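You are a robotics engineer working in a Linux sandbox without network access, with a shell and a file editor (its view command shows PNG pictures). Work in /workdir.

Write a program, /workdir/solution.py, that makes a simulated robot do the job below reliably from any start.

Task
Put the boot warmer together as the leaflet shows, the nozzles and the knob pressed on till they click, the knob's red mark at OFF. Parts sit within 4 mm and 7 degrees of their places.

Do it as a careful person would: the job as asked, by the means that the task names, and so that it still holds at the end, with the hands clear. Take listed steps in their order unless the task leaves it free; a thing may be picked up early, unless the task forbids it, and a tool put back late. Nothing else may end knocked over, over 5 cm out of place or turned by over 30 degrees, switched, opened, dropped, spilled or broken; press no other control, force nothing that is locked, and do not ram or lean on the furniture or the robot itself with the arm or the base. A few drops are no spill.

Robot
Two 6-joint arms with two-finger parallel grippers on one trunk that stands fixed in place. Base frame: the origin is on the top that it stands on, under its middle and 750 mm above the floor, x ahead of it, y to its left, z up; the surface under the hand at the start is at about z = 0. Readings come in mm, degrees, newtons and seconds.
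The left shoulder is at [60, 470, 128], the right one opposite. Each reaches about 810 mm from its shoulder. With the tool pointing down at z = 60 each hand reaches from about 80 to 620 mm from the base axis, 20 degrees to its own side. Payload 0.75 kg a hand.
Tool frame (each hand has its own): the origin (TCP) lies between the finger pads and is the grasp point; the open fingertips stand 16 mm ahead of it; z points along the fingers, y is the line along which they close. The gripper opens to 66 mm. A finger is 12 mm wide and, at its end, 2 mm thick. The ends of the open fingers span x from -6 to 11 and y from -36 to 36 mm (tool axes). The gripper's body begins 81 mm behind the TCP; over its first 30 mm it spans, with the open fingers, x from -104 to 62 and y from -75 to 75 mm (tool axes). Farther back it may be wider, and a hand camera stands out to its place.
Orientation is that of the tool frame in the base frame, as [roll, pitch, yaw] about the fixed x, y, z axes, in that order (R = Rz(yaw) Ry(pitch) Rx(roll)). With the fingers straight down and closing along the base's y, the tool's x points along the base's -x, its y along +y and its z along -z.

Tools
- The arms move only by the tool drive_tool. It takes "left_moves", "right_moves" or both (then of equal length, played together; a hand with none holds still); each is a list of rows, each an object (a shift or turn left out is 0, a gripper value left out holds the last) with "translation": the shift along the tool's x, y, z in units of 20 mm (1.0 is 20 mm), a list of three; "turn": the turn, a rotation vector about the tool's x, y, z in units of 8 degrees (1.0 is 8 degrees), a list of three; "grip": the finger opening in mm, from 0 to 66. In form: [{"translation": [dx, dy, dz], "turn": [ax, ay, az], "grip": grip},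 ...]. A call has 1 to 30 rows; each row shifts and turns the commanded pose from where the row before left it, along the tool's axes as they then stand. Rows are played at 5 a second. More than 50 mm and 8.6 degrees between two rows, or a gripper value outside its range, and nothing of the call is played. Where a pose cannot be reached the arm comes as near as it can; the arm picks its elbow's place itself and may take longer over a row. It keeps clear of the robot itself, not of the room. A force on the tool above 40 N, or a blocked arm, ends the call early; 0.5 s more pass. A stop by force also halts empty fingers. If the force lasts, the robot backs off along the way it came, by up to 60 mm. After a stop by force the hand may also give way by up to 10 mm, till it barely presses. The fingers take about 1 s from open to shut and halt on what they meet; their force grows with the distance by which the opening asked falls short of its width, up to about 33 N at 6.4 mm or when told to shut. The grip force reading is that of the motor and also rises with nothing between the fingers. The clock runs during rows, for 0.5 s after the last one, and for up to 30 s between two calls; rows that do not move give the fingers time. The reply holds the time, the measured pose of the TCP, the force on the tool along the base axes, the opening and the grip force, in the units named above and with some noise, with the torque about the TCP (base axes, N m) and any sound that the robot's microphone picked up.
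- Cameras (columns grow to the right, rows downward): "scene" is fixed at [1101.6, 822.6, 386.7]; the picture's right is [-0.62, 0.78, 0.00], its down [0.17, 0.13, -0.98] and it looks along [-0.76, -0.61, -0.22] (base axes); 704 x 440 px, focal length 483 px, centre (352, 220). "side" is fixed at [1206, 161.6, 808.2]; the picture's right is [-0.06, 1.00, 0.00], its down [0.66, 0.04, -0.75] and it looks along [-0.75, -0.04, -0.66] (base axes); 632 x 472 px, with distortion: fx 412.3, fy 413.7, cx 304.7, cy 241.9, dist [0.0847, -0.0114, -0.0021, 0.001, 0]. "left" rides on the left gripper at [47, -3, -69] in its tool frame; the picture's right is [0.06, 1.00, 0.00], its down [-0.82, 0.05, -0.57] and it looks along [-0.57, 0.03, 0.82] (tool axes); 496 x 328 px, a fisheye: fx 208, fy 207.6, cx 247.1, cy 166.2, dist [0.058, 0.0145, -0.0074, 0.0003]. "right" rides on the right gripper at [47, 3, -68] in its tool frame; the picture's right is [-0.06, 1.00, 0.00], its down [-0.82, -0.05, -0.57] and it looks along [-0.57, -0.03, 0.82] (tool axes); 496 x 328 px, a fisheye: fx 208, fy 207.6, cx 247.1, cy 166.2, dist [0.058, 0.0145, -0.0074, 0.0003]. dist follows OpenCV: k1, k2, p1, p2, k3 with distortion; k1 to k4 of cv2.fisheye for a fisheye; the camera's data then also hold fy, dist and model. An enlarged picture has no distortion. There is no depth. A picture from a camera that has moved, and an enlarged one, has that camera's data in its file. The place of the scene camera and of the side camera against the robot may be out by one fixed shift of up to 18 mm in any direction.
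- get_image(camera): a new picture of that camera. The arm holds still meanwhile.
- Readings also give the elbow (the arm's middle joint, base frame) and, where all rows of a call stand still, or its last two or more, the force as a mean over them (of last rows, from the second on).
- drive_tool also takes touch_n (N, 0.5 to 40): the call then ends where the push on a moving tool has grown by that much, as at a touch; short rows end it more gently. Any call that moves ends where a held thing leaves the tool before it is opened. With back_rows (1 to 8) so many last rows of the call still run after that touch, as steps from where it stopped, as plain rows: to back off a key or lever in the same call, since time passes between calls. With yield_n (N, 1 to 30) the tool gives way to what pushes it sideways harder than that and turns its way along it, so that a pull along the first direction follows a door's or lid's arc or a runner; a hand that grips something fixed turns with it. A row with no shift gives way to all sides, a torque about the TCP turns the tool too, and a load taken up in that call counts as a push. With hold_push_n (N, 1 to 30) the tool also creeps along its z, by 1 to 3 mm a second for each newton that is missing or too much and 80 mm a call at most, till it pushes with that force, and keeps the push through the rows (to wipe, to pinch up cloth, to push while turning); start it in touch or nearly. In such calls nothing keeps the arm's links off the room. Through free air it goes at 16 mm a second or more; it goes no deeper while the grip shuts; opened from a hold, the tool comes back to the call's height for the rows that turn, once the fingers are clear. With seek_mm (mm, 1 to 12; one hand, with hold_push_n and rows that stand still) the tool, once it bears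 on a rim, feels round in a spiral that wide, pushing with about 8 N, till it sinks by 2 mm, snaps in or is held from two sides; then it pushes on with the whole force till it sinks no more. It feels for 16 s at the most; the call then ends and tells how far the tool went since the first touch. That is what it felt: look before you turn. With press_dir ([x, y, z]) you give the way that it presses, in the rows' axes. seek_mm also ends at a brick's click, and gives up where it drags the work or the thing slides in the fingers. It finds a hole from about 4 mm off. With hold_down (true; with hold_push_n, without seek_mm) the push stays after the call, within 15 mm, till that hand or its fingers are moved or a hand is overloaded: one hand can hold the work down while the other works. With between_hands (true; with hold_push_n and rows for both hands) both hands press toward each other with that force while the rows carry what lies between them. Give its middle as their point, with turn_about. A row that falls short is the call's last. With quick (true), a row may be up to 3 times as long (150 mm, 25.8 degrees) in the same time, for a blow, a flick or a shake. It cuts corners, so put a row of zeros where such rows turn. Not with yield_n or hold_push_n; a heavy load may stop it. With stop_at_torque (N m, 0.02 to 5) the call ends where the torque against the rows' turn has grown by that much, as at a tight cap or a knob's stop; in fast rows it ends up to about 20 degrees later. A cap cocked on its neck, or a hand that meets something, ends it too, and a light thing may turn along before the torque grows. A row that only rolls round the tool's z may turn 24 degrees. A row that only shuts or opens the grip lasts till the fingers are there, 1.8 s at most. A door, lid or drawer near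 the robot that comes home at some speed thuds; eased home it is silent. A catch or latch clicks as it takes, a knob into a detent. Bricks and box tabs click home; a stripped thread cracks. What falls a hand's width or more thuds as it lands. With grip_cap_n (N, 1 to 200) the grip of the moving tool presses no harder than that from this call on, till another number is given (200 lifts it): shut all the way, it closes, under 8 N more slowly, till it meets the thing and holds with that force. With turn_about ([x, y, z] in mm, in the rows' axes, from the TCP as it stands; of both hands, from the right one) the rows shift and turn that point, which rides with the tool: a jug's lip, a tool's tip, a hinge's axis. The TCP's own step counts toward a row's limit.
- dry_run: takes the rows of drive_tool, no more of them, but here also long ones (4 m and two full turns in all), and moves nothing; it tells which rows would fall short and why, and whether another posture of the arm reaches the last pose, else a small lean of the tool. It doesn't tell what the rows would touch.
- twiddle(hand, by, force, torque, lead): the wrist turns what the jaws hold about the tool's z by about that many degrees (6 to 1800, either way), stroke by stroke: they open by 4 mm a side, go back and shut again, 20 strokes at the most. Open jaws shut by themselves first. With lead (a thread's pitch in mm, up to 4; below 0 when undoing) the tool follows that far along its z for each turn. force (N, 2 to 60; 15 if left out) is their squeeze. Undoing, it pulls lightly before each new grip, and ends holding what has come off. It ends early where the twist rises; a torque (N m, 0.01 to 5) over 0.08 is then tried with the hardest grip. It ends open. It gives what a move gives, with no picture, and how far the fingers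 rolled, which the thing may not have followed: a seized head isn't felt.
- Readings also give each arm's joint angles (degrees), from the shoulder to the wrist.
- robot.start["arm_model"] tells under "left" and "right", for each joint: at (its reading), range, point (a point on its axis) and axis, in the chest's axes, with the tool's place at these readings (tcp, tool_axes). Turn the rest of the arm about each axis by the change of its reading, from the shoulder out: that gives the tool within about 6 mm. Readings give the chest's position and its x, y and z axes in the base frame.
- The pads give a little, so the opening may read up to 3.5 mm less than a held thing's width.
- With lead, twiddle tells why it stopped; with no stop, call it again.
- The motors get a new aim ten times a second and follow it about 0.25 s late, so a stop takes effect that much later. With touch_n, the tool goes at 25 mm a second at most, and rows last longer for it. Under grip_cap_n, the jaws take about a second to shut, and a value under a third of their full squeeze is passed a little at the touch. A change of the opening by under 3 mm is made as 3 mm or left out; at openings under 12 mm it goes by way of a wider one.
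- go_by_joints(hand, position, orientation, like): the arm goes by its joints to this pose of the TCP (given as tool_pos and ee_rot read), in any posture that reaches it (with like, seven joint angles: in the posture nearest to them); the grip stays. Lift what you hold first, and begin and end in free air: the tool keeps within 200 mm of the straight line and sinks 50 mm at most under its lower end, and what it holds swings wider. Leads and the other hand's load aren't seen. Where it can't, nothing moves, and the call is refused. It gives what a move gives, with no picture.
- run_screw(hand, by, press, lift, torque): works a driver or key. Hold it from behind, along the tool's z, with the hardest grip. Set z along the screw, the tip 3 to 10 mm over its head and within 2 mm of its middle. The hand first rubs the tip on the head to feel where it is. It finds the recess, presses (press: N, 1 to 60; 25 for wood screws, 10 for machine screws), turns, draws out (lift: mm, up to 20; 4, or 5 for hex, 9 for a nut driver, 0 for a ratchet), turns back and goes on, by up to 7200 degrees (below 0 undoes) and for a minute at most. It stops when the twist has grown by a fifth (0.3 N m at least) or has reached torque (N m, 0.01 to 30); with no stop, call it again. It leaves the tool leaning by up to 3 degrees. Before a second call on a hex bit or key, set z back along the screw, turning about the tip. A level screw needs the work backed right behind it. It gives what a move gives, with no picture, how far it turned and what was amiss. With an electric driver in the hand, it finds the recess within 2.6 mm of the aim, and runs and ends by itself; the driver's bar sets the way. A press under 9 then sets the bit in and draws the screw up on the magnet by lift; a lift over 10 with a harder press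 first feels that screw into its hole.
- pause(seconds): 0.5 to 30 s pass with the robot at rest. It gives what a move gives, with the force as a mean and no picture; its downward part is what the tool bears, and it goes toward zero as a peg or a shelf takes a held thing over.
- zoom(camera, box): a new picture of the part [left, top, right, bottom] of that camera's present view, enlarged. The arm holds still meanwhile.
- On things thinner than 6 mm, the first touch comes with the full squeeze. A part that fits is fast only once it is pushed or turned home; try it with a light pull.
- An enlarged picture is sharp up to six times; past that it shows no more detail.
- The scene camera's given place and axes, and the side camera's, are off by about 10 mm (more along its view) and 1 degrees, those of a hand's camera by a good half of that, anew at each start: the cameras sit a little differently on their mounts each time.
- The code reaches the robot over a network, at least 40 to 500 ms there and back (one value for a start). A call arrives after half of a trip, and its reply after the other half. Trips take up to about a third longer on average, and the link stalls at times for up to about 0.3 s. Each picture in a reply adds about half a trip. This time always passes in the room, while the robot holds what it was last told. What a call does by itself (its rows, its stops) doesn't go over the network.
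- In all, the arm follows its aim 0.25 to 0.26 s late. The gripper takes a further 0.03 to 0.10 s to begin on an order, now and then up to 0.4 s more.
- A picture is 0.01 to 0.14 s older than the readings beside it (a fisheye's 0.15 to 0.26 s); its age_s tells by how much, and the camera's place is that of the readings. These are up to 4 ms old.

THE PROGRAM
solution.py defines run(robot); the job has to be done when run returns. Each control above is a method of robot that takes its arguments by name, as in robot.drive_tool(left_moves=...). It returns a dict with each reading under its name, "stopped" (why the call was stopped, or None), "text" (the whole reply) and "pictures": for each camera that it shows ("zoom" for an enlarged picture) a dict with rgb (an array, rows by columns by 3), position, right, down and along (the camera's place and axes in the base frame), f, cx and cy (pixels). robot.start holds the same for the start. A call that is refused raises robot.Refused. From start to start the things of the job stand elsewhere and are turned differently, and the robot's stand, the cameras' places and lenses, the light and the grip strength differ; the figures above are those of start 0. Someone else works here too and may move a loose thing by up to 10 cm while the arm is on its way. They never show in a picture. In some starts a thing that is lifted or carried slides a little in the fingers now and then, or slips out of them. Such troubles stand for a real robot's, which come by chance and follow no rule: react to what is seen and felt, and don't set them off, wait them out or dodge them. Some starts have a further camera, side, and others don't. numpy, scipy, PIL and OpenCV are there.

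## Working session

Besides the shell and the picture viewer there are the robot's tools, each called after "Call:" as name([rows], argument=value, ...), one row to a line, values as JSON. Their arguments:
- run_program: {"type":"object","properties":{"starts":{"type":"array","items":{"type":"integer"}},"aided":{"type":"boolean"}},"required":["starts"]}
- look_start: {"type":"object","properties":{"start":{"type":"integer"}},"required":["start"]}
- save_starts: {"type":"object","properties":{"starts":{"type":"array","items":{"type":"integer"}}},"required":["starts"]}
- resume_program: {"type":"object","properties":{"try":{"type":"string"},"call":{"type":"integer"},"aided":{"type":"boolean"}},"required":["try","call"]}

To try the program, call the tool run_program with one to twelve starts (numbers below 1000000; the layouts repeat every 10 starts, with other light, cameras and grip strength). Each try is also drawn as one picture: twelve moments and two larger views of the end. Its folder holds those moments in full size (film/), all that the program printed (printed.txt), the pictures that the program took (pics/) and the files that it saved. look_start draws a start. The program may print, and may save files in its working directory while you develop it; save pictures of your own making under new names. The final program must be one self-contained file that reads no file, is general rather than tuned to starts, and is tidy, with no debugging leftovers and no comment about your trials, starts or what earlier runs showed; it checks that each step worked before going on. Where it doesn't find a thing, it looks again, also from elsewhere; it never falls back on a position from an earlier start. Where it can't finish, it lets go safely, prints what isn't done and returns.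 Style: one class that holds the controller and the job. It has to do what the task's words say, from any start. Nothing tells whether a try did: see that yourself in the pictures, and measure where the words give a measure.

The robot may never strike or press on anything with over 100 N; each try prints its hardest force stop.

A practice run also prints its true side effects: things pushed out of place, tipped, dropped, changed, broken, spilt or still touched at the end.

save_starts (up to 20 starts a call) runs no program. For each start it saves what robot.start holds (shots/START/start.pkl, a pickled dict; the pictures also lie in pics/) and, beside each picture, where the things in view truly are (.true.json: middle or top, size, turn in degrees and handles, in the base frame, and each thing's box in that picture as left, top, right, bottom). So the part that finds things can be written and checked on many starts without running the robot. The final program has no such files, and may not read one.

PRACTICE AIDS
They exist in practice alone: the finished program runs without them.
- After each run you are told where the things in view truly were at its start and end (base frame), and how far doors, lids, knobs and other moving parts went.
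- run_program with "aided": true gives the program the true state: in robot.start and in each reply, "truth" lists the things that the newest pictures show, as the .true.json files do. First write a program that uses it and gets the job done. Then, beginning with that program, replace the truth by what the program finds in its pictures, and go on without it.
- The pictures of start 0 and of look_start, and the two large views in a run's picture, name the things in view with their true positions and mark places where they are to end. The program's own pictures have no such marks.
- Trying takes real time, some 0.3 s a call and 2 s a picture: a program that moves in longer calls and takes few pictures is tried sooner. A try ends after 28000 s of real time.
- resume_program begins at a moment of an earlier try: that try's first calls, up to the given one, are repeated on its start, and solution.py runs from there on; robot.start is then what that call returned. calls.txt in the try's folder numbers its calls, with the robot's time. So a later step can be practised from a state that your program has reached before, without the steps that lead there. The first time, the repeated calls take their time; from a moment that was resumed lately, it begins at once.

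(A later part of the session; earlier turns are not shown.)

```bash
cd /workdir; cat src/a_geom.py src/b_models.py
```

```text
from types import SimpleNamespace as Record

import cv2
import numpy as np
from scipy.optimize import least_squares
from scipy.sparse.csgraph import dijkstra
from scipy.spatial import ConvexHull
from scipy.spatial.transform import Rotation

DEG = np.pi / 180
UP = np.array([0.0, 0.0, 1.0])


# ---------------------------------------------------------------- poses

def unit(v):
    return v / np.maximum(np.linalg.norm(v, axis=-1, keepdims=True), 1e-12)


def wrap(angle):
    return (angle + np.pi) % (2 * np.pi) - np.pi


def turn(vector):
    return Rotation.from_rotvec(vector).as_matrix()


def turn_of(matrix):
    return Rotation.from_matrix(matrix).as_rotvec()


def about(axis, angle):
    """Rotation(s) about coordinate axis 0, 1 or 2."""
    c, s = np.cos(angle), np.sin(angle)
    i, j = (axis + 1) % 3, (axis + 2) % 3
    m = np.zeros(np.shape(angle) + (3, 3))
    m[..., axis, axis] = 1
    m[..., i, i], m[..., j, j], m[..., j, i], m[..., i, j] = c, c, s, -s
    return m


def pose(rotation=np.eye(3), position=(0, 0, 0)):
    shape = np.broadcast_shapes(np.shape(rotation)[:-2], np.shape(position)[:-1])
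    m = np.zeros(shape + (4, 4))
    m[..., :3, :3], m[..., :3, 3], m[..., 3, 3] = rotation, position, 1
    return m


def shift(vector):
    return pose(position=vector)


def inverse(m):
    return np.linalg.inv(m)


def carry(m, points):
    """Points (n, 3) moved by one pose or by a stack of poses."""
    return np.asarray(points) @ np.swapaxes(m[..., :3, :3], -1, -2) + m[..., None, :3, 3]


def twist(step, pivot):
    """The rigid motion(s) that turn by step[3:] about the pivot and shift it by step[:3]."""
    rotation = turn(step[..., 3:])
    return pose(rotation, pivot + step[..., :3] - rotation @ pivot)


def gap(a, b):
    """The shift and turn, in base axes, that lead from pose a to pose b."""
    return np.r_[b[:3, 3] - a[:3, 3], turn_of(b[:3, :3] @ a[:3, :3].T)]


def swing(a, b):
    """The smallest rotation that takes direction a to direction b."""
    normal = np.cross(a, b)
    size = np.linalg.norm(normal)
    if size < 1e-9:
        normal = np.cross(a, np.eye(3)[np.argmin(abs(np.asarray(a)))])
    return turn(unit(normal) * np.arctan2(size, np.dot(a, b)))


# ---------------------------------------------------------------- shapes

def hull(points):
    """A convex solid: its face planes and a ball around it."""
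    points = np.asarray(points, float)
    middle = (points.min(0) + points.max(0)) / 2
    planes = ConvexHull(points).equations
    _, keep = np.unique(planes[:, :3].round(2) + 0.0, axis=0, return_index=True)
    return Record(planes=planes[keep], middle=middle, reach=np.linalg.norm(points - middle, axis=1).max())


def corners(xs, ys, zs):
    return np.array([(x, y, z) for x in xs for y in ys for z in zs], float)


def rings(profile, count=16, at=(0, 0, 0)):
    """Points on the circles (radius, height) of a profile."""
    a = np.arange(count) * 2 * np.pi / count
    return np.vstack([np.c_[r * np.cos(a), r * np.sin(a), np.full(count, z)] for r, z in profile]) + at


def placed(solid, m):
    normals = solid.planes[:, :3] @ m[:3, :3].T
    return Record(planes=np.c_[normals, solid.planes[:, 3] - normals @ m[:3, 3]],
                  middle=m[:3, :3] @ solid.middle + m[:3, 3], reach=solid.reach)


def shape(lathes=(), lines=(), solids=(), **more):
    """A model: turned surfaces (pose, profile), straight edges and convex solids."""
    return Record(lathes=[(m, np.array(p, float)) for m, p in lathes],
                  lines=np.array(lines, float).reshape(-1, 2, 3), solids=list(solids), **more)


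def clearance(solids, points, limit=60.0):
    """The distance of each point from the nearest solid (below 0 inside), at most the limit."""
    flat = points.reshape(-1, 3)
    out = np.full(len(flat), limit)
    for solid in solids:
        near = np.flatnonzero(((flat - solid.middle) ** 2).sum(1) < (solid.reach + limit) ** 2)
        if len(near):
            out[near] = np.minimum(out[near], (flat[near] @ solid.planes[:, :3].T + solid.planes[:, 3]).max(1))
    return out.reshape(points.shape[:-1])


def hidden(solids, points, eye, margin=0.0):
    """Which of the points a solid, grown by the margin, hides from the eye."""
    out = np.zeros(len(points), bool)
    ray = eye - points
    length2 = (ray ** 2).sum(1)
    for solid in solids:
        to = solid.middle - points
        along = np.clip((to * ray).sum(1) / length2, 0, 1)
        near = np.flatnonzero(~out & (((to - along[:, None] * ray) ** 2).sum(1) < (solid.reach + abs(margin)) ** 2))
        if len(near):
            start = points[near] @ solid.planes[:, :3].T + solid.planes[:, 3] - margin
            rate = ray[near] @ solid.planes[:, :3].T
            rate[rate == 0] = 1e-9
            cut = -start / rate
            out[near] = np.where(rate < 0, cut, 0).max(1).clip(0) < np.where(rate > 0, cut, 1).min(1).clip(None, 1)
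    return out


def outline(model, eye, step):
    """Points on the model's edges and silhouettes as seen from the eye, and their tangents."""
    def line(a, b):
        count = max(1, int(np.linalg.norm(b - a) / step))
        return np.c_[a + (np.arange(count)[:, None] + 0.5) / count * (b - a), np.tile(unit(b - a), (count, 1))]

    found = [np.zeros((0, 6))] + [line(a, b) for a, b in model.lines]
    for m, profile in model.lathes:
        ex, ey, ez = m[:3, :3].T @ (eye - m[:3, 3])
        away, heading = max(np.hypot(ex, ey), 1e-6), np.arctan2(ey, ex)
        sides = np.diff(profile, axis=0)
        bounds = sides[:, 1] * profile[:-1, 0] + sides[:, 0] * (ez - profile[:-1, 1])
        parts = [np.zeros((0, 6))]
        for (r, z), (dr, dz), bound in zip(profile, sides, bounds):
            if dz > 2.5 and abs(bound) < dz * away:
                for a in heading + np.array([-1, 1]) * np.arccos(bound / (dz * away)):
                    out = np.array([np.cos(a), np.sin(a), 0])
                    parts.append(line(r * out + z * UP, (r + dr) * out + (z + dz) * UP))
        for k, (r, z) in enumerate(profile[1:-1]):
            count = max(8, int(2 * np.pi * r / step))
            a = (np.arange(count) + 0.5) * 2 * np.pi / count
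            c, s, zero = np.cos(heading + a), np.sin(heading + a), np.zeros(count)
            facing = sides[k:k + 2, 1:] * away * np.cos(a) > bounds[k:k + 2, None]
            sharp = np.dot(*unit(sides[k:k + 2])) < 0.6
            parts.append(np.c_[r * c, r * s, zero + z, -s, c, zero][(facing[0] != facing[1]) | (facing[0] & sharp)])
        parts = np.vstack(parts)
        found.append(np.c_[carry(m, parts[:, :3]), parts[:, 3:] @ m[:3, :3].T])
    found = np.vstack(found)
    return found[:, :3], found[:, 3:]


# ---------------------------------------------------------------- the things of the job

def thing(model, at=np.eye(4), **more):
    return Record(model=model, pose=at, **more)


def solids_of(things):
    return [placed(solid, t.pose) for t in things for solid in t.model.solids]


def turned(name, profile, pieces, **more):
    """A round part, upright on its lower rim. The pieces are the convex stretches of its profile."""
    profile = np.array(profile, float)
    length, radius = profile[:, 1].max(), profile[:, 0].max()
    outer = profile[pieces[0][0]:pieces[-1][1] + 1]
    heights = np.linspace(0, length, int(length / 11) + 2)
    skin = rings(np.vstack([outer, np.c_[np.interp(heights, outer[:, 1], outer[:, 0]), heights]]), 10)
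    return shape([(np.eye(4), profile)], solids=[hull(rings(profile[a:b + 1])) for a, b in pieces],
                 name=name, length=length, radius=radius, outer=outer, skin=skin, **more)


def tube(name, length, grips):
    collar = length - 26
    return turned(name, [(13, 2), (13, 0), (16, 0), (16, collar), (18.6, collar), (18.6, collar + 6),
                         (16, collar + 6), (16, length), (13, length), (13, length - 2)],
                  [(2, 3), (4, 5), (6, 7)], grips=grips, width=32, tint="pale", lean=1.0, clicks=False)


KNOB = turned("knob", [(0, 0), (15.7, 0), (15.7, 18.5), (14.6, 20), (0, 20)], [(1, 3)],
              grips=(12,), width=31.5, tint="pale", lean=0.0, clicks=True)
SHORT_TUBE = tube("short tube", 105, (58, 45))
LONG_TUBE = tube("long tube", 165, (70, 85, 55, 110))
MITTEN_NOZZLE = turned("mitten nozzle", [(17.5, 2), (17.5, 0), (20.4, 0), (20.4, 28), (13, 68), (8, 74), (0, 74)],
                       [(2, 5)], grips=(19,), width=40.8, tint="orange", lean=-10.5, clicks=True)
BOOT_NOZZLE = turned("boot nozzle", [(17.5, 2), (17.5, 0), (20.4, 0), (20.4, 20), (25, 32), (25, 50), (20, 62),
                                     (8, 67), (0, 67)],
                     [(2, 3), (3, 7)], grips=(42,), width=50, tint="dark", lean=0.0, clicks=True)
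KIT = (KNOB, SHORT_TUBE, SHORT_TUBE, MITTEN_NOZZLE, MITTEN_NOZZLE, LONG_TUBE, LONG_TUBE, BOOT_NOZZLE, BOOT_NOZZLE)

BOARD_TOP = 9.0
BASE_TOP, SOCKET_TOP, SOCKET_FLOOR, SHAFT_TOP, KNOB_SEAT = 48.0, 73.0, 48.0, 61.5, 49.0
INNER_SOCKETS, OUTER_SOCKETS = ((-32, 28), (32, 28)), ((-96, 28), (96, 28))
SHAFT = (0, -38)
SPIGOT = 20.0


def base_model():
    """The warmer's base: origin under its middle, x along its length, y from the dial to the sockets."""
    round_off = 10
    inner = corners((-120, 120), (-60, 60), (13, BASE_TOP - round_off))
    lathes = [(pose(swing(UP, unit(a - b)), b), [(round_off, 0), (round_off, np.linalg.norm(a - b))])
              for i, a in enumerate(inner) for b in inner[:i] if (a != b).sum() == 1]
    ball = unit(np.array([c for c in corners(*[(-1, 0, 1)] * 3) if c.any()])) * round_off
    solids = [hull((inner[:, None] + ball).reshape(-1, 3))]
    for x, y in INNER_SOCKETS + OUTER_SOCKETS:
        lathes.append((shift((x, y, 0)), [(22.7, BASE_TOP), (22.7, SOCKET_TOP), (18, SOCKET_TOP),
                                          (17.5, SOCKET_TOP - 3)]))
        solids.append(hull(rings([(22.7, BASE_TOP), (22.7, SOCKET_TOP - 1)], at=(x, y, 0))))
    lathes.append((shift(SHAFT + (0,)), [(3, BASE_TOP), (3, SHAFT_TOP), (0, SHAFT_TOP)]))
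    lathes.append((shift((-85, -42, 0)), [(3.7, BASE_TOP), (3.7, BASE_TOP + 1.3), (0, BASE_TOP + 1.3)]))
    return shape(lathes, solids=solids, name="base", tint="green", spots=corners((-80, 0, 80), (-50, -15), (BASE_TOP,)))


def loop(points):
    return [(points[i - 1], points[i]) for i in range(len(points))]


def board_model():
    """The parts board, with its origin in the middle of its top."""
    top = np.array([(-300, -110, 0), (300, -110, 0), (300, 110, 0), (-300, 110, 0)], float)
    foot = top - BOARD_TOP * UP
    return shape(lines=loop(top) + loop(foot), solids=[hull(np.vstack([top, foot]))], name="board")


def leaflet_model():
    """The leaflet on its leaning stand, facing its own -y."""
    face = np.array([(-210, -96, 2), (210, -96, 2), (210, 42, 264), (-210, 42, 264)], float)
    foot = corners((-210, 210), (-96, 97), (0, 4))
    return shape(lines=loop(face), solids=[hull(np.vstack([face, foot]))], name="leaflet", tint="pale",
                 spots=face.mean(0) + 0.85 * (face - face.mean(0)))


BASE, BOARD, LEAFLET = base_model(), board_model(), leaflet_model()
BOARD_FROM_BASE = shift((0, 30, 0))
```

```bash
cd /workdir; cat src/c_arm.py src/d_vision.py
```

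```text
# ---------------------------------------------------------------- the arm

ELBOW = np.array([59.5, 0.0, 300.0])
FOREARM, HAND, OPEN = 300.0, 199.8, 66.0
JOINT_LOW = np.array([-120, -98, 27, -166, 11, -166]) * DEG
JOINT_HIGH = np.array([120, 65, 165, 166, 120, 166]) * DEG
JOINT_SIGNS = {"left": np.array([-1, 1, 1, -1, 1, -1]), "right": np.ones(6)}
LEVERS = np.array([520, 520, 400, 170, 200, 130])
STIFFNESS = np.array([130.0, 190.0, 330.0, 60.0, 130.0, 30.0]) * 1000
ROCKING = np.array([1.2, 2.2, -1.6, 1.5, 1.5, 1.5]) * DEG
LENS = np.array([47.0, 0.0, -68.0])
SIGHT = 18 * DEG
FINGER = np.array([[(x, y, z) for x in xs for y in ys] for z, xs, ys in
                   ((16, (-1.9, 8.3), (0, 0.9)), (-48, (-25.7, 21.4), (6.6, 29)), (-70, (-25.7, 21.4), (6.6, 29)))])
HAND_BLOCKS = [corners((-32, 32), (-75, 75), (-95, -70)), corners((-30, 24), (-22, 22), (-200, -95)),
               corners((40, 62), (-9, 9), (-92, -66)),
               np.array([(x, y, z) for x, z in ((-103, -100), (-118, -126), (-57, -126), (-70, -153))
                         for y in (-22, 22)], float),
               np.array([(x, y, z) for x, z in ((-30, -90), (-30, -115), (-80, -112), (-64, -140))
                         for y in (-22, 22)], float)]
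UPPER_ARM_SOLID = hull(corners((-35, 60), (-35, 35), (0, 335)))
FOREARM_SOLID = hull(corners((-35, 35), (-35, 35), (-30, 330)))
HAND_SOLIDS = [hull(block) for block in HAND_BLOCKS]


def links(shoulder, q):
    """The poses of upper arm, forearm and tool at joint angles q (..., 6)."""
    swivel = about(2, q[..., 0])
    upper, fore = swivel @ about(1, q[..., 1]), swivel @ about(1, q[..., 1] + q[..., 2])
    elbow = shoulder + upper @ ELBOW
    tool = fore @ about(2, q[..., 3]) @ about(1, q[..., 4]) @ about(2, q[..., 5])
    return pose(upper, shoulder), pose(fore, elbow), pose(tool, elbow + FOREARM * fore[..., 2] + HAND * tool[..., 2])


def tool_pose(shoulder, q):
    return links(shoulder, q)[2]


def posture(shoulder, tool):
    """The joint angles (elbow up, wrist bent down) for tool poses; out of reach, the arm is stretched."""
    wrist = tool[..., :3, 3] - HAND * tool[..., :3, 2] - shoulder
    upper, slant = np.linalg.norm(ELBOW), np.arctan2(ELBOW[0], ELBOW[2])
    bend = np.arccos(np.clip(((wrist ** 2).sum(-1) - upper ** 2 - FOREARM ** 2) / (2 * upper * FOREARM), -1, 1))
    swivel = np.arctan2(wrist[..., 1], wrist[..., 0])
    lift = (np.arctan2(np.hypot(wrist[..., 0], wrist[..., 1]), wrist[..., 2]) - slant
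            - np.arctan2(FOREARM * np.sin(bend), upper + FOREARM * np.cos(bend)))
    rest = np.swapaxes(about(2, swivel) @ about(1, lift + bend + slant), -1, -2) @ tool[..., :3, :3]
    return np.stack([swivel, lift, bend + slant, np.arctan2(rest[..., 1, 2], rest[..., 0, 2]),
                     np.arccos(np.clip(rest[..., 2, 2], -1, 1)), np.arctan2(rest[..., 2, 1], -rest[..., 2, 0])], -1)


def leeway(q):
    """How far, in degrees, the tightest joint is from the end of its working range."""
    return np.minimum(q - JOINT_LOW, JOINT_HIGH - q).min(-1) / DEG


def jacobian(shoulder, q):
    here = tool_pose(shoulder, q)
    return np.array([gap(here, there) for there in tool_pose(shoulder, q + 1e-5 * np.eye(6))]).T / 1e-5


def block_skin(block, step):
    """Points on the faces of a six-sided block, given by its eight corners."""
    block = np.reshape(block, (2, 2, 2, 3))
    spans = [np.linalg.norm(np.diff(block, axis=k), axis=-1).max() for k in range(3)]
    grid = corners(*[np.linspace(0, 1, int(span / step) + 2) for span in spans])
    grid = grid[((grid == 0) | (grid == 1)).any(1)]
    u, v, w = (np.c_[1 - g, g] for g in grid.T)
    return np.einsum("ni,nj,nk,ijkc->nc", u, v, w, block)


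def finger_skin():
    neck = FINGER[0] + 0.4 * (FINGER[1] - FINGER[0])
    return np.vstack([block_skin([FINGER[0], neck], 11), block_skin([neck, FINGER[1]], 19),
                      block_skin(FINGER[1:], 24)])


FINGER_SKIN = np.unique(finger_skin(), axis=0)
BODY_SKIN = np.vstack([block_skin(block, 24) for block in HAND_BLOCKS])


def both_fingers(points, opening):
    one = points + (0, opening / 2, 0)
    return one, one * (1, -1, 1)


def hand_skin(opening):
    return np.vstack(both_fingers(FINGER_SKIN, opening) + (BODY_SKIN,))


def fingers_model(opening):
    fingers = both_fingers(FINGER, opening)
    return shape(lines=[line for f in fingers for line in [(f[0, 0], f[0, 2]), *zip(f[0], f[1])]],
                 solids=[hull(f.reshape(-1, 3)) for f in fingers])


def arm_solids(shoulder, q, opening):
    upper, fore, tool = links(shoulder, q)
    return [placed(UPPER_ARM_SOLID, upper), placed(FOREARM_SOLID, fore)] + \
        [placed(solid, tool) for solid in HAND_SOLIDS + fingers_model(opening).solids]


def arm_room(shoulder, q, skin, solids):
    """The least distance of the arm, with these points in its tool frame, from the table and the solids."""
    _, fore, tool = links(shoulder, q)
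    points = carry(tool, skin)
    spine = carry(fore, np.linspace(0, FOREARM, 9)[:, None] * UP)
    return np.minimum(np.minimum(clearance(solids, points), points[..., 2]).min(-1),
                      clearance(solids, spine, 100.0).min(-1) - 42)


def pointing(heading, tilt, roll=0.0):
    """Tool axes with the fingers tilted from straight down toward the heading, the camera underneath."""
    return about(2, heading) @ about(1, np.pi - tilt) @ about(2, roll)


def friction(shoulder, q):
    """For each joint, the middle and half the width of the band in which its aim leaves it at rest."""
    _, fore, tool = links(shoulder, q)
    out = unit((fore[:3, 3] + FOREARM * fore[:3, 2] - shoulder) * (1, 1, 0))
    weight = tool[:3, 3] - 120 * tool[:3, 2]
    from_shoulder, from_elbow = (weight - shoulder) @ out / 450, (weight - fore[:3, 3]) @ out / 320
    return (np.array([0, -1.1 * from_shoulder, -0.42 * from_elbow, 0, 0, 0]) * DEG,
            np.array([0.12, 0.15 + 0.8 * from_shoulder, 0.1 + 0.25 * from_elbow, 0.15, 0.28, 0.25]) * DEG)


def travel(a, b):
    """Roughly how far, in mm, the hand's parts move between two postures."""
    return np.linalg.norm((a - b) * LEVERS, axis=-1)


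def between(a, b, step, eased=False):
    share = np.linspace(0, 1, int(travel(a, b) / step) + 2)[1:, None]
    return a + (b - a) * ((1 - np.cos(np.pi * share)) / 2 if eased else share)


def find_route(shoulder, start, goal, skin, solids, margin):
    """Postures that lead from start to goal with the margin all round, less only near a tight end."""
    ends = np.array([start, goal])
    end_room = arm_room(shoulder, ends, skin, solids) - 1.5

    def clear(q):
        allowed = (end_room + 0.15 * travel(q[:, None], ends)).min(1)
        return arm_room(shoulder, q, skin, solids) >= np.minimum(margin, allowed)

    rng = np.random.default_rng(0)
    lifts = shift(np.outer((40, 90, 150, 230), UP))[:, None] @ tool_pose(shoulder, ends)
    nodes = np.vstack([ends, posture(shoulder, lifts).reshape(-1, 6)])
    for extra in (0, 40, 120):
        mixed = start + rng.uniform(-0.1, 1.1, (extra, 1)) * (goal - start)
        more = mixed + rng.normal(size=(extra, 6)) * (10, 10, 14, 20, 15, 20) * DEG - (0, 14 * DEG, 0, 0, 0, 0)
        others = np.vstack([nodes[2:], more])
        others = others[leeway(others) > 0]
        nodes = np.vstack([ends, others[clear(others)]])
        cost, checked = travel(nodes[:, None], nodes) + 40, set()
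        for _ in range(400):
            before = dijkstra(cost, indices=0, return_predecessors=True)[1]
            if before[1] < 0:
                break
            way = [1]
            while way[0]:
                way.insert(0, before[way[0]])
            for a, b in zip(way, way[1:]):
                if (a, b) not in checked and not clear(between(nodes[a], nodes[b], 16)).all():
                    cost[a, b] = cost[b, a] = 0
                    break
                checked.add((a, b))
            else:
                return nodes[way]
    return None


# ---------------------------------------------------------------- pictures

def camera_pose(picture):
    u, _, w = np.linalg.svd(np.array([picture["right"], picture["down"], picture["along"]]).T)
    return pose(u @ w, picture["position"])


def lens_pixel(picture, rays):
    """Where rays, in the camera's axes, fall in a camera's plain picture, with its distortion."""
    k = picture.get("dist", np.zeros(4))
    off = np.linalg.norm(rays[..., :2], axis=-1, keepdims=True)
    if picture.get("model") == "fisheye":
        r = np.arctan2(off, rays[..., 2:])
    else:
        r = np.minimum(off / np.maximum(rays[..., 2:], 1e-6), 1.5)
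    return (picture["cx"], picture["cy"]) + \
        picture["f"] * unit(rays[..., :2]) * r * (1 + k[0] * r ** 2 + k[1] * r ** 4)


def make_view(picture, correction, blockers):
    """An enlarged picture with its camera's true pose, and the solids of the robot that may hide things."""
    light = np.sqrt(picture["rgb"].astype(np.float32) + 40) / 6
    grey = cv2.GaussianBlur(light.mean(2), (0, 0), 0.7)
    colour = 1.3 * cv2.GaussianBlur(light[..., ::2] - light[..., 1:2], (0, 0), 1.0)
    read = camera_pose(picture)
    return Record(rgb=picture["rgb"], layers=np.dstack([grey, colour]), size=np.array(grey.shape[::-1]), maps={},
                  f=picture["f"], centre=np.array([picture["cx"], picture["cy"]]) - 0.5,
                  read=read, pose=correction @ read, blockers=blockers)


def project(view, points):
    local = (points - view.pose[:3, 3]) @ view.pose[:3, :3]
    return view.centre + view.f * local[..., :2] / np.maximum(local[..., 2:], 1e-3)


def inside(view, pixels, border=2):
    return ((pixels > border) & (pixels < view.size - 1 - border)).all(-1)


def seen(view, points, solids=()):
    return inside(view, project(view, points)) & ~hidden(view.blockers + list(solids), points, view.pose[:3, 3])


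def sample(image, pixels, *layer):
    """The image's values at the pixels, and zero outside it."""
    x, y = (pixels[..., 0] + 0.5).astype(np.int32), (pixels[..., 1] + 0.5).astype(np.int32)
    height, width = image.shape[-2:]
    return image[layer + (y.clip(0, height - 1), x.clip(0, width - 1))] * \
        ((x >= 0) & (y >= 0) & (x < width) & (y < height))


def edge_map(view, blur):
    """For twelve directions across an edge, how much each pixel's neighbourhood looks like such an edge."""
    if blur not in view.maps:
        smooth = min(2.0, 0.3 * blur)
        layers = cv2.GaussianBlur(view.layers, (0, 0), smooth) if blur > 2 else view.layers
        gx, gy = (cv2.Sobel(layers, cv2.CV_32F, *order) * max(1, smooth + 0.3) / 8 for order in ((1, 0), (0, 1)))
        xx, xy, yy = (gx * gx).sum(2), (gx * gy).sum(2), (gy * gy).sum(2)
        spread = np.ones((2 * max(1, int(blur / 2)) - 1,) * 2, np.uint8)
        maps = []
        for angle in np.arange(12) * np.pi / 12:
            c, s = float(np.cos(angle)), float(np.sin(angle))
            across = np.maximum(c * c * xx + 2 * c * s * xy + s * s * yy, 0)
            edge = np.maximum(np.sqrt(across) - 1.5 * np.sqrt(np.maximum(xx + yy - across, 0)), 0) ** 2
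            edge = cv2.GaussianBlur(cv2.dilate(edge / (edge + 0.03 ** 2), spread), (0, 0), blur / 2)
            maps.append(edge - 0.5 * cv2.blur(edge, (int(blur * 8) | 1,) * 2))
        view.maps[blur] = np.stack(maps)
    return view.maps[blur]


def tint_map(view, tint):
    """How well each pixel's colour fits a tint, from 0 to 1, after the camera's colour cast is taken out."""
    if tint not in view.maps:
        rgb = np.log(cv2.GaussianBlur(view.rgb.astype(np.float32), (0, 0), 1.5) + 12)
        some = rgb[::4, ::4].reshape(-1, 3)
        bright = some[some.mean(1) > np.percentile(some.mean(1), 60)]
        rgb -= np.median(bright[bright[:, 0] - bright[:, 2] <= np.median(bright[:, 0] - bright[:, 2])], axis=0)
        red, blue, level = rgb[..., 0] - rgb[..., 1], rgb[..., 2] - rgb[..., 1], rgb.mean(2)
        fit = {"orange": np.minimum((red - 0.25) / 0.2, (-blue - 0.15) / 0.2),
               "green": np.minimum((0.02 - red) / 0.15, (-level - 0.2) / 0.3),
               "dark": np.minimum((-level - 0.55) / 0.4, (0.45 - np.hypot(red, blue)) / 0.2),
               "pale": np.minimum((level + 0.9) / 0.5, (0.36 - np.hypot(red - 0.04, blue)) / 0.14)}[tint]
        view.maps[tint] = fit.clip(0, 1)
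    return view.maps[tint]


def direction_bin(normals):
    return np.round(np.arctan2(normals[..., 1], normals[..., 0]) * 12 / np.pi).astype(np.int32) % 12


def visible_edges(view, things, others, spacing):
    """Points on the things' edges that the view should show, their pixels and the directions across them."""
    eye, found = view.pose[:3, 3], []
    for t in things:
        local = carry(inverse(t.pose), [eye])[0]
        points, tangents = outline(t.model, local, spacing * np.linalg.norm(local) / view.f)
        found.append(np.hstack([carry(t.pose, points), tangents @ t.pose[:3, :3].T]))
    found = np.vstack(found)
    found = found[inside(view, project(view, found[:, :3]))]
    found = found[~hidden(solids_of(things) + list(others), found[:, :3], eye, -0.4)]
    found = found[~hidden(view.blockers, found[:, :3], eye, 1.0)]
    points, pixels = found[:, :3], project(view, found[:, :3])
    along = unit(project(view, points + 0.1 * found[:, 3:]) - pixels)
    return points, pixels, along[:, ::-1] * (-1, 1)


def edge_offsets(view, pixels, normals, reach):
    """The offsets and strengths of the picture's edges on a line across each predicted edge point."""
    steps = np.arange(-reach - 1, reach + 1.01, 0.5)
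    line = pixels[:, None] + steps[:, None] * normals[:, None]
    cuts = [(line + side * (normals[:, None, ::-1] * (1, -1))).astype(np.float32) for side in (-1.5, 0, 1.5)]
    values = sum(cv2.remap(view.layers, cut, None, cv2.INTER_LINEAR, borderMode=cv2.BORDER_REPLICATE) for cut in cuts)
    slope = np.linalg.norm(values[:, 2:] - values[:, :-2], axis=2) / 3
    before, slope, after = slope[:, :-2], slope[:, 1:-1], slope[:, 2:]
    peak = (slope >= before) & (slope > after)
    finer = 0.25 * (before - after) / np.minimum(before - 2 * slope + after, -1e-9)
    return steps[2:-2] + peak * finer, peak * slope ** 2 / (slope ** 2 + 0.03 ** 2)


def moved(things, motion):
    return [thing(t.model, motion @ t.pose) for t in things]


def motion_in(frame, step):
    """The rigid motion(s) that shift and turn by a step given in a frame's own axes."""
    return frame @ twist(step, np.zeros(3)) @ inverse(frame)


def pixel_rates(view, points, pixels, frame, spread):
    """How the points' pixels move, per spread, with each of the six motions of a frame."""
    nudged = project(view, carry(motion_in(frame, np.diag(spread) * 1e-4), points))
    return np.moveaxis(nudged - pixels, 0, -1) / 1e-4


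def rough_fit(views, things, frame, spread, others=(), blurs=(10, 5, 2.5)):
    """Searches, within the spread, for the motion that lays the things' edges on those in the views."""
    rng, tests = np.random.default_rng(0), []
    for view in views:
        points, pixels, normals = visible_edges(view, things, others, 12)
        if len(points):
            tests.append((view, points, direction_bin(normals), pixel_rates(view, points, pixels, frame, spread)))
    if not tests:
        return np.eye(4)
    rates = np.vstack([test[3] for test in tests])
    effect, axes = np.linalg.eigh(np.einsum("nij,nik->jk", rates, rates) / len(rates))
    steps = rng.normal(size=(2500, 6)) * rng.uniform(0.3, 1.3, (2500, 1))
    for blur in blurs:
        for shrink in (1.0, 1.5, 2.0):
            motions = motion_in(frame, steps * spread)
            score = sum(sample(edge_map(view, blur), project(view, carry(motions, points)), bins).sum(1)
                        for view, points, bins, _ in tests) / len(rates) - 0.002 * (steps ** 2).sum(1)
            best = steps[np.argsort(-score)[:20]]
            scatter = np.minimum(0.5, 0.6 * blur / shrink / np.sqrt(effect.clip(1e-9)))
            steps = np.repeat(best, 30, 0) + rng.normal(size=(600, 6)) * scatter @ axes.T
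            steps[::30] = best
    return motion_in(frame, best[0] * spread)


def fine_fit(views, things, frame, spread, others=(), start=np.eye(4), widths=(3, 1.5, 0.8)):
    """Refines such a motion. Tells too which share of the edges was found, and how sure the motion is."""
    local = inverse(frame) @ start @ frame
    step = np.r_[local[:3, 3], turn_of(local[:3, :3])] / spread
    fit = Record(motion=start, score=0.0, count=0, sureness=np.eye(6))
    for width in widths:
        found = []
        for view in views:
            points, pixels, normals = visible_edges(view, moved(things, fit.motion), others, 6)
            if len(points):
                rates = pixel_rates(view, points, pixels, fit.motion @ frame, spread)
                found.append((np.einsum("ni,nij->nj", normals, rates),
                              *edge_offsets(view, pixels, normals, int(3 * width + 2))))
        if not found:
            break
        rates, offsets, strengths = (np.vstack(part) for part in zip(*found))
        change = np.zeros(6)
        for _ in range(8):
            match = strengths * np.exp(-0.5 * ((offsets - (rates @ change)[:, None]) / width) ** 2)
            total = match.sum(1)
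            weighted = rates.T * (total / (total + 0.15) / (2 * width) ** 2)
            sureness = weighted @ rates + np.eye(6)
            change = np.linalg.solve(sureness, weighted @ ((match * offsets).sum(1) / (total + 1e-9)) - step)
        step += change
        fit = Record(motion=fit.motion @ motion_in(frame, change * spread), score=total.clip(0, 1).mean(),
                     count=len(total), sureness=sureness)
    return fit


def full_fit(views, things, frame, spread, others=(), blurs=(10, 5, 2.5)):
    return fine_fit(views, things, frame, spread, others, rough_fit(views, things, frame, spread, others, blurs))


def spread_of(shifts, turns):
    return np.r_[np.ones(3) * shifts, np.ones(3) * turns * DEG]


def sweep(views, model, height, middle, blur, keep=4):
    """The likeliest level poses of a large thing within 450 mm of the middle."""
    reach = np.arange(-450, 451, 12)
    places = corners(reach + middle[0], reach + middle[1], (height,))
    found = []
    for yaw in np.arange(0, 360, 6) * DEG:
        rotation, score = about(2, yaw), np.zeros(len(places))
        for view in views:
            eye = (view.pose[:3, 3] - (middle[0], middle[1], height)) @ rotation
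            points, tangents = outline(model, eye, 22)
            shown = ~hidden(model.solids, points, eye, -0.4)
            points, tangents = points[shown] @ rotation.T, tangents[shown] @ rotation.T
            centred = points + (middle[0], middle[1], height)
            along = project(view, centred + 0.1 * tangents) - project(view, centred)
            tint = sample(tint_map(view, model.tint), project(view, places[:, None] + model.spots @ rotation.T))
            likely = np.flatnonzero(tint.mean(1) > 0.2)
            edges = sample(edge_map(view, blur), project(view, places[likely, None] + points),
                           direction_bin(along[:, ::-1] * (-1, 1)))
            score[likely] += edges.mean(1) + 0.15 * tint[likely].mean(1)
        found.append((score.max(), pose(rotation, places[score.argmax()])))
    peaks = [f for i, f in enumerate(found) if f[0] > 0 and f[0] >= max(found[i - 1][0], found[(i + 1) % 60][0])]
    return [at for _, at in sorted(peaks, key=lambda f: -f[0])[:keep]]
```

```bash
cd /workdir; cat src/m_job.py; cat build.py dev.py x_log.py x1.py
```

```text
# ---------------------------------------------------------------- the controller and the job

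class Trouble(Exception):
    """A step did not go as planned."""


WORKPLACE = np.array([420.0, 0.0, 30.0])
UNKNOWN_TOP = hull(corners((170, 1200), (-900, 380), (0, 270)))
KEEP_OUT = [hull(corners((-70, 70), (-70, 70), (0, 1000))), hull(corners((170, 1200), (430, 1300), (0, 140)))] + \
    [hull(rings([(115, 0), (115, 30), (70, 110)], 8, (60, y, 0))) for y in (-470, 470)]
PARKED = np.array([0, -22, 85, 0, 85, 0]) * DEG


class BootWarmerJob:
    def __init__(self, robot):
        self.robot, self.reply, self.lenses = robot, robot.start, robot.start["pictures"]
        self.rng = np.random.default_rng(0)
        self.arms = [self.new_arm(side) for side in ("left", "right")]
        self.fixed = {name: np.eye(4) for name in self.lenses if name not in ("left", "right")}
        self.base = self.board = self.leaflet = None
        self.parts, self.sightings = [], []
        self.surveyed = False

    # ------------------------------------------------------------ moving

    def new_arm(self, side):
        arm = Record(side=side, offsets=np.zeros(6), lens=np.eye(4), play=np.ones(6), held=None, grasp=None,
                     shoulder=np.add(self.reply["chest position"], self.reply["arm_model"][side]["point"][1]))
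        self.read(arm)
        arm.aim = arm.read + friction(arm.shoulder, arm.read)[0]
        arm.mount = inverse(tool_pose(arm.shoulder, arm.read)) @ camera_pose(self.lenses[side])
        return arm

    def read(self, arm):
        """Takes the arm's state from the last reply; the tool's position refines the rounded joint readings."""
        joints = np.delete(self.reply[arm.side + "_joint angles"], 2) * JOINT_SIGNS[arm.side] * DEG
        miss = self.reply[arm.side + "_tool_pos"] - tool_pose(arm.shoulder, joints)[:3, 3]
        arm.read = joints + np.linalg.pinv(jacobian(arm.shoulder, joints)[:3]) @ miss
        arm.opening = self.reply[arm.side + "_opening"]
        arm.force = np.array(self.reply[arm.side + "_wrist_force"])

    def joints(self, arm):
        return arm.read + arm.offsets

    def tool(self, arm):
        return tool_pose(arm.shoulder, self.joints(arm))

    def send(self, arm, aims, grip=None):
        """Sends the motors' aims as rows, and returns what the robot told. A stop is trouble."""
        rows, told, last = [], "", arm.aim
        for aim in aims:
            whole = gap(*tool_pose(arm.shoulder, np.array([last, aim])))
            count = int(max(np.linalg.norm(whole[:3]) / 40, np.linalg.norm(whole[3:]) / (7 * DEG))) + 1
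            poses = tool_pose(arm.shoulder, np.linspace(last, aim, count + 1))
            for step in inverse(poses[:-1]) @ poses[1:]:
                rows.append({"translation": (step[:3, 3] / 20).tolist(),
                             "turn": (turn_of(step[:3, :3]) / (8 * DEG)).tolist()})
            last = aim
        if grip is not None:
            rows[0]["grip"] = float(np.clip(grip, 0, OPEN))
        for first in range(0, len(rows), 30):
            self.reply = self.robot.drive_tool(**{arm.side + "_moves": rows[first:first + 30]})
            told += self.reply["text"]
            self.read(arm)
            if self.reply["stopped"]:
                arm.aim = arm.read
                raise Trouble(self.reply["stopped"])
        arm.aim = last
        return told

    def follow(self, arm, path, grip=None, free=True):
        """Drives along true joint angles. Each joint's aim leads by what its friction costs, and at the end
        returns to where the joint does not creep. In free air, the outcome corrects the record of the aim."""
        start = arm.read
        path = np.vstack([start, path - arm.offsets, path[-1] - arm.offsets])
        sag, slack = np.moveaxis([friction(arm.shoulder, q) for q in path], 1, 0)
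        slack, way = slack * arm.play, np.zeros(path.shape)
        for k in range(len(path) - 1):
            step = path[k + 1] - path[k]
            way[k:] = np.where(abs(step) > 1e-6, np.sign(step), way[k])
        told = self.send(arm, np.vstack([path + sag + way * slack, path[-1] + sag[-1]]), grip)
        if free:
            arm.aim = np.where(abs(path[-1] - start) > slack[-1], arm.read + sag[-1], arm.aim)
        return told

    def feel_play(self, arm):
        """Measures the width of each joint's friction band by rocking the arm a little."""
        middle, lags = arm.aim, []
        for way in (-1, 1, -1, 1):
            self.send(arm, np.linspace(arm.aim, middle + way * ROCKING, 5)[1:])
            lags.append(way * np.sign(ROCKING) * (arm.aim - arm.read))
        sag, slack = friction(arm.shoulder, arm.read)
        arm.play = np.clip(np.mean(lags, axis=0) / slack, 0.4, 2.5)
        self.send(arm, [arm.aim - np.sign(ROCKING) * slack * arm.play])
        arm.aim = arm.read + sag

    def glide(self, arm, goal, step=7.0, grip=None, free=True):
        """Moves the tool to a pose on a straight line."""
        here = self.tool(arm)
        change = gap(here, goal)
        count = int((np.linalg.norm(change[:3]) + 150 * np.linalg.norm(change[3:])) / step) + 1
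        path = posture(arm.shoulder, twist(np.outer(np.arange(1, count + 1) / count, change), here[:3, 3]) @ here)
        if leeway(path).min() < min(-6, leeway(self.joints(arm)) - 1):
            raise Trouble("the %s hand cannot reach along that line" % arm.side)
        return self.follow(arm, path, grip, free)

    def settle(self, arm, goal, across=0.6, along=2.0, point=np.zeros(3)):
        """Corrects the tool's pose till a point that rides with it is within these level and upright limits.

        A joint can't make a step much smaller than its friction band, so other joints take such steps over."""
        limits = spread_of((across, across, along), 0.9)
        for _ in range(6):
            here, q = self.tool(arm), self.joints(arm)
            miss = gap(here @ shift(point), goal @ shift(point)) / limits
            if np.linalg.norm(miss) < 1:
                return
            if np.linalg.norm(gap(here, goal)[:3]) > 8:
                self.glide(arm, goal)
                continue
            rates = jacobian(arm.shoulder, q)
            rates[:3] += np.cross(rates[3:].T, here[:3, :3] @ point).T
            least, used = 0.3 * friction(arm.shoulder, q)[1] * arm.play, np.ones(6, bool)
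            while used.any():
                usable = rates * used * least / limits[:, None]
                steps = np.linalg.solve(usable.T @ usable + 0.0005 * np.eye(6), usable.T @ miss)
                if abs(steps[used]).min() >= 1:
                    break
                used[np.where(used, abs(steps), np.inf).argmin()] = False
            else:
                return
            self.follow(arm, (q + steps * least)[None])

    def rise(self, arm):
        """Opens the hand and tips the arm back at the shoulder till it is above anything on the table."""
        path = self.joints(arm) - np.outer(np.arange(1, 16), (0, 2.5 * DEG, 0, 0, 0, 0))
        low = tool_pose(arm.shoulder, path)[:, 2, 3] < 330
        self.follow(arm, path[:low.sum() + 1], OPEN)

    def furniture(self):
        return [t for t in (self.base, self.board, self.leaflet) if t]

    def obstacles(self, arm, without=()):
        other = self.arms[arm is self.arms[0]]
        things = [t for t in self.furniture() + self.parts if all(t is not w for w in (arm.held, *without))]
        return solids_of(things) + KEEP_OUT + arm_solids(other.shoulder, self.joints(other), other.opening) + \
            ([] if self.surveyed else [UNKNOWN_TOP])

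    def skin(self, arm):
        if arm.held is None:
            return hand_skin(arm.opening)
        return np.vstack([hand_skin(arm.opening), carry(arm.grasp, arm.held.model.skin)])

    def go(self, arm, goal, grip=None):
        """Takes the arm to a posture by a way that is clear of everything known."""
        skin = self.skin(arm) if grip is None else np.vstack([self.skin(arm), hand_skin(grip)])
        for margin in (30, 16):
            way = find_route(arm.shoulder, self.joints(arm), goal, skin, self.obstacles(arm), margin)
            if way is not None:
                return self.follow(arm, np.vstack([between(a, b, 24, True) for a, b in zip(way, way[1:])]), grip)
        raise Trouble("no clear way for the %s arm" % arm.side)

    def park(self, arm):
        if travel(self.joints(arm), PARKED) > 80:
            self.go(arm, PARKED)

    def call_up(self, arm):
        """Makes way for an arm by parking the other one."""
        self.park(self.arms[arm is self.arms[0]])

    # ------------------------------------------------------------ looking

    def look(self, camera, point, radius):
        """An enlarged view of the ball of this radius around the point, or None if the camera can't show it."""
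        lens, own = self.lenses[camera], next((arm for arm in self.arms if arm.side == camera), None)
        if own:
            read = tool_pose(own.shoulder, own.read)
            correction = self.tool(own) @ own.lens @ inverse(read)
            eye = correction @ read @ own.mount
        else:
            correction = self.fixed[camera]
            eye = correction @ camera_pose(lens)
        ray = carry(inverse(eye), [point])[0]
        size = np.array(lens["rgb"].shape[1::-1])
        middle, half = lens_pixel(lens, ray), max(8.0, lens["f"] * np.arctan2(radius, np.linalg.norm(ray)))
        low, high = np.maximum(middle - half, 0).astype(int), np.minimum(middle + half, size).astype(int)
        if ray[2] <= 0 or (high - low).min() < min(half, size[1]) / 2:
            return None
        picture = self.robot.zoom(camera=camera, box=[*low.tolist(), *high.tolist()])["pictures"]["zoom"]
        blockers = [s for arm in self.arms for s in
                    (arm_solids(arm.shoulder, self.joints(arm), arm.opening)[-2 if arm is own else 0:])]
        view = make_view(picture, correction, blockers)
        view.camera, view.arm = camera, own
        if own:
            view.joints, view.mount = own.read, inverse(read) @ view.read
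        return view

    def viewpoint(self, arm, point, distance, earlier=()):
        """A posture from which the hand's camera sees the point, as unlike the earlier views as may be."""
        count = 1500
        heading, tilt, roll, stretch = self.rng.uniform((-np.pi, 0, -np.pi, 1), (np.pi, 48 * DEG, np.pi, 1.7),
                                                        (count, 4)).T
        sight = pointing(heading, tilt, roll)
        axes = sight @ about(1, SIGHT)
        eyes = point - sight[..., 2] * (distance * stretch)[:, None]
        q = posture(arm.shoulder, pose(axes, eyes - axes @ LENS))
        merit = -60 * stretch - 0.3 * tilt / DEG - 0.015 * travel(q, self.joints(arm))
        if earlier:
            directions = unit(point - np.array([view.pose[:3, 3] for view in earlier]))
            merit += np.minimum(np.arccos((sight[..., 2] @ directions.T).max(1).clip(-1, 1)) / DEG, 35)
        own = [view.joints for view in earlier if view.arm is arm]
        if own:
            merit += 0.3 * np.minimum(abs(q[:, None] - own)[..., 3:], 50 * DEG).sum(2).min(1) / DEG
        solids = self.obstacles(arm)
        screens = solids_of(t for t in self.furniture() if clearance(solids_of([t]), np.array([point]))[0] > 0)
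        for k in [k for k in np.argsort(-merit) if leeway(q[k]) > 6][:200]:
            if arm_room(arm.shoulder, q[k], self.skin(arm), solids) > 32 and \
                    not hidden(screens, np.array([point]), eyes[k])[0]:
                return q[k]
        return None

    def look_from_elsewhere(self, arm, point, distance, earlier=()):
        """Moves the hand's camera to a new viewpoint and returns its wide view, or None if there is none."""
        q = self.viewpoint(arm, point, distance, earlier)
        if q is None:
            return None
        self.call_up(arm)
        self.go(arm, q)
        tool = self.tool(arm)
        return self.look(arm.side, carry(tool, [LENS + about(1, -SIGHT) @ (0, 0, 100)])[0], 55)

    # ------------------------------------------------------------ calibration

    def register(self, view, things, shifts, turns, blurs=(10, 5, 2.5)):
        """Corrects a view's pose by the known things in it."""
        spread = spread_of(shifts, turns)
        others = solids_of(t for t in self.furniture() + self.parts if all(t is not known for known in things))
        fit = full_fit([view], things, view.pose, spread, others, blurs)
        view.pose = inverse(fit.motion) @ view.pose
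        view.doubt = spread[:, None] * inverse(fit.sureness) * spread
        return fit

    def sight_base(self, view, shifts, turns, blurs=(10, 5, 2.5)):
        """Keeps a hand's view of the base for the calibration, if it shows the base well."""
        fit = self.register(view, [self.base, self.board], shifts, turns, blurs)
        if fit.score > 0.5 and fit.count > 80:
            view.anchor = inverse(self.base.pose) @ view.pose
            self.sightings.append(view)
        return fit

    def sight_fingers(self, arm, views):
        """Finds the camera's place on the hand from views of the open fingers."""
        views = [Record(**{**vars(view), "blockers": [], "pose": arm.lens @ view.mount}) for view in views]
        view, spread = views[0], spread_of(7, 0.6)
        fit = full_fit(views, [thing(fingers_model(OPEN))], view.pose, spread, blurs=(16, 8, 4, 2.5))
        view.pose = inverse(fit.motion) @ view.pose
        view.doubt, view.anchor, view.fit = spread[:, None] * inverse(fit.sureness) * spread, None, fit
        if fit.score > 0.4:
            self.sightings = [s for s in self.sightings if s.arm is not arm or s.anchor is not None] + [view]
            arm.lens = view.pose @ inverse(view.mount)

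    def calibrate(self):
        """Fits both arms' joint offsets, their cameras' mounts and the base's pose to all sightings."""
        spread = np.r_[np.tile(np.r_[np.array([1.2, 0.6, 0.6, 2, 2, 3]) * DEG, spread_of(8, 0.6)], 2), 50, 50, 0.2]
        floors = [np.diag(spread_of(0.3, 0.1) ** 2), np.diag(spread_of(0.7, 0.15) ** 2)]
        weights = [np.linalg.cholesky(inverse(view.doubt + floors[view.anchor is not None])).T
                   for view in self.sightings]
        base = self.base.pose

        def apply(x):
            x = x * spread
            for arm, own in zip(self.arms, x[:24].reshape(2, 12)):
                arm.offsets, arm.lens = own[:6], twist(own[6:], LENS)
            return base @ pose(about(2, x[26]), (x[24], x[25], 0))

        def misfit(x):
            where, out = apply(x), [x]
            for view, weight in zip(self.sightings, weights):
                expected, found = view.arm.lens @ view.mount, view.pose
                if view.anchor is not None:
                    expected, found = self.expected_pose(view), where @ view.anchor
                out.append(weight @ gap(np.eye(4), inverse(found) @ expected))
            return np.concatenate(out)

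        self.solved = least_squares(misfit, np.zeros(27), loss="soft_l1", f_scale=2.0)
        change = apply(self.solved.x) @ inverse(base)
        for t in self.furniture() + self.parts:
            t.pose = change @ t.pose
        self.fixed = {name: change @ correction for name, correction in self.fixed.items()}
        for view in self.sightings:
            if view.anchor is not None:
                view.pose = self.base.pose @ view.anchor

    def expected_pose(self, view):
        """Where the calibration says that a hand's camera was for a view."""
        return tool_pose(view.arm.shoulder, view.joints + view.arm.offsets) @ view.arm.lens @ view.mount

    def find_base(self, arm):
        """Looks down on the workplace, from one viewpoint after another, till the base is recognised."""
        views = []
        for attempt in range(6):
            point = WORKPLACE + min(attempt, 2) * self.rng.uniform(-80, 80, 3) * (1, 1, 0)
            view = self.look_from_elsewhere(arm, point, 400, views)
            if view is None:
                continue
            views.append(view)
            found = []
            for at in sweep([view], BASE, BOARD_TOP, WORKPLACE, 6):
                fit = full_fit([view], [thing(BASE, at)], at, spread_of(10, (3, 3, 4)))
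                found.append((fit.score * min(1, fit.count / 120), fit.motion @ at))
            score, at = max(found, key=lambda f: f[0], default=(0, None))
            if score > 0.55:
                level = pose(about(2, np.arctan2(at[1, 0], at[0, 0])), (at[0, 3], at[1, 3], BOARD_TOP))
                view.pose = level @ inverse(at) @ view.pose
                self.base, self.board = thing(BASE, level), thing(BOARD, level @ BOARD_FROM_BASE)
                self.place_board([view], 25)
                self.sight_base(view, 5, 1)
                return view
        raise Trouble("the warmer's base was not found")

    def place_board(self, views, reach):
        fit = full_fit(views, [self.board], self.board.pose, spread_of((reach, reach, 0.01), (0.01, 0.01, reach / 6)),
                       solids_of([self.base]))
        if fit.score > 0.25:
            self.board.pose = fit.motion @ self.board.pose

    def get_bearings(self):
        """Finds the base, calibrates arms and cameras on it, and returns the views of the whole workplace."""
        for arm in self.arms:
            self.rise(arm)
        views = []
        for arm in self.arms:
            self.call_up(arm)
            fingers = [self.look(arm.side, self.tool(arm)[:3, 3], 50)]
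            self.sight_fingers(arm, fingers)
            if self.base is None:
                views.append(self.find_base(arm))
            ends = sorted(carry(self.base.pose, [(-270, 10, 20), (230, 10, 20)]),
                          key=lambda end: np.linalg.norm(end - arm.shoulder))
            middle = carry(self.base.pose, [(0, 20, 50)])[0]
            for k, point in enumerate([middle, ends[0], ends[0], middle, ends[0], middle]):
                view = self.look_from_elsewhere(arm, point, 380, views)
                if view is not None:
                    views.append(view)
                    self.sight_base(view, *((10, 3) if k < 2 else (5, 1)))
                    if k in (1, 4):
                        fingers.append(self.look(arm.side, self.tool(arm)[:3, 3], 50))
                        self.sight_fingers(arm, fingers)
                    self.calibrate()
                    if k == 0:
                        self.feel_play(arm)
        self.park(self.arms[1])
        return views
import sys,glob
s=''.join(open(f).read() for f in sorted(glob.glob('/workdir/src/*.py')))
for f in sys.argv[1:]: s+='\n\n'+open(f).read()
open('/workdir/solution.py','w').write(s)
import sys,pickle,time,json,glob,os
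sys.path.insert(0,'/workdir')
for _f in sorted(glob.glob('/workdir/src/*.py')): exec(compile(open(_f).read(),_f,'exec'))
np.set_printoptions(precision=2,suppress=True,linewidth=170)
from mont import sheet
B=pose(about(2,45*DEG),[442,53,9])
def draw(v,things,others=(),s=2,col=(255,0,255),im=None):
    if im is None: im=cv2.resize(v.rgb[:,:,::-1],None,fx=s,fy=s,interpolation=cv2.INTER_CUBIC)
    if things:
        X,u,n=visible_edges(v,things,others,4)
        for a in (u+0.5)*s-0.5: cv2.circle(im,(int(round(a[0]*8)),int(round(a[1]*8))),5,col,-1,cv2.LINE_AA,3)
    return im
def flat(p):
    p=dict(p)
    if 'dist' in p:
        K=np.array([[p['f'],0,p['cx']],[0,p.get('fy',p['f']),p['cy']],[0,0,1]]);K2=K.copy();K2[1,1]=p['f']
        p['rgb']=cv2.undistort(p['rgb'],K,p['dist'],None,K2)
    return p
def yaw(M): return np.arctan2(M[1,0],M[0,0])/DEG
import pickle,time
np.set_printoptions(precision=2,suppress=True,linewidth=170)
class Spy:
    def __init__(s,rb): s.rb=rb;s.start=rb.start;s.Refused=rb.Refused;s.log=[('start',{},rb.start)];s.truth=rb.start.get('truth')
    def __getattr__(s,name):
        def call(**kw):
            r=getattr(s.rb,name)(**kw);s.log.append((name,kw,r));return r
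        return call
    def save(s):
        pickle.dump(s.log,open('log.pkl','wb'))
def slim(v):
    d={k:x for k,x in vars(v).items() if k not in('layers','maps')};return Record(**d)
def run(robot):
    rb=Spy(robot);j=BootWarmerJob(rb);t0=time.process_time()
    try:
        V=j.get_bearings()
        F=[j.look(c,j.base.pose[:3,3],450) for c in j.fixed]+[j.look(c,carry(j.base.pose,[(x,20,50)])[0],230) for c in j.fixed for x in(-230,200)]
        print('cpu',time.process_time()-t0,'t',j.reply['t'],'base',j.base.pose[:3,3],len(j.sightings),[np.r_[a.offsets/DEG,a.lens[:3,3],a.play] for a in j.arms])
        pickle.dump(dict(V=[slim(v) for v in V],F=[slim(v) for v in F if v],S=[slim(v) for v in j.sightings],arms=j.arms,base=j.base.pose,board=j.board.pose,fixed=j.fixed),open('views.pkl','wb'))
        arm=j.arms[1];j.go(arm,posture(arm.shoulder,pose(pointing(1.0,.7),(370,-40,310))));A=j.tool(arm);o=''
        for d in [(0,0,-20),(2,0,-2),(0,2,0),(-1,-1,0),(0,0,-8),(1,0,0),(0,0,30)]:
            A=shift(d)@A;n=len(rb.log);j.settle(arm,A);o+=f' {len(rb.log)-n}{gap(j.tool(arm),A)[:3].round(1)}'
        j.reply=rb.pause(seconds=10);j.read(arm);print(o,'creep',gap(j.tool(arm),A)[:3])
    finally: rb.save()
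```

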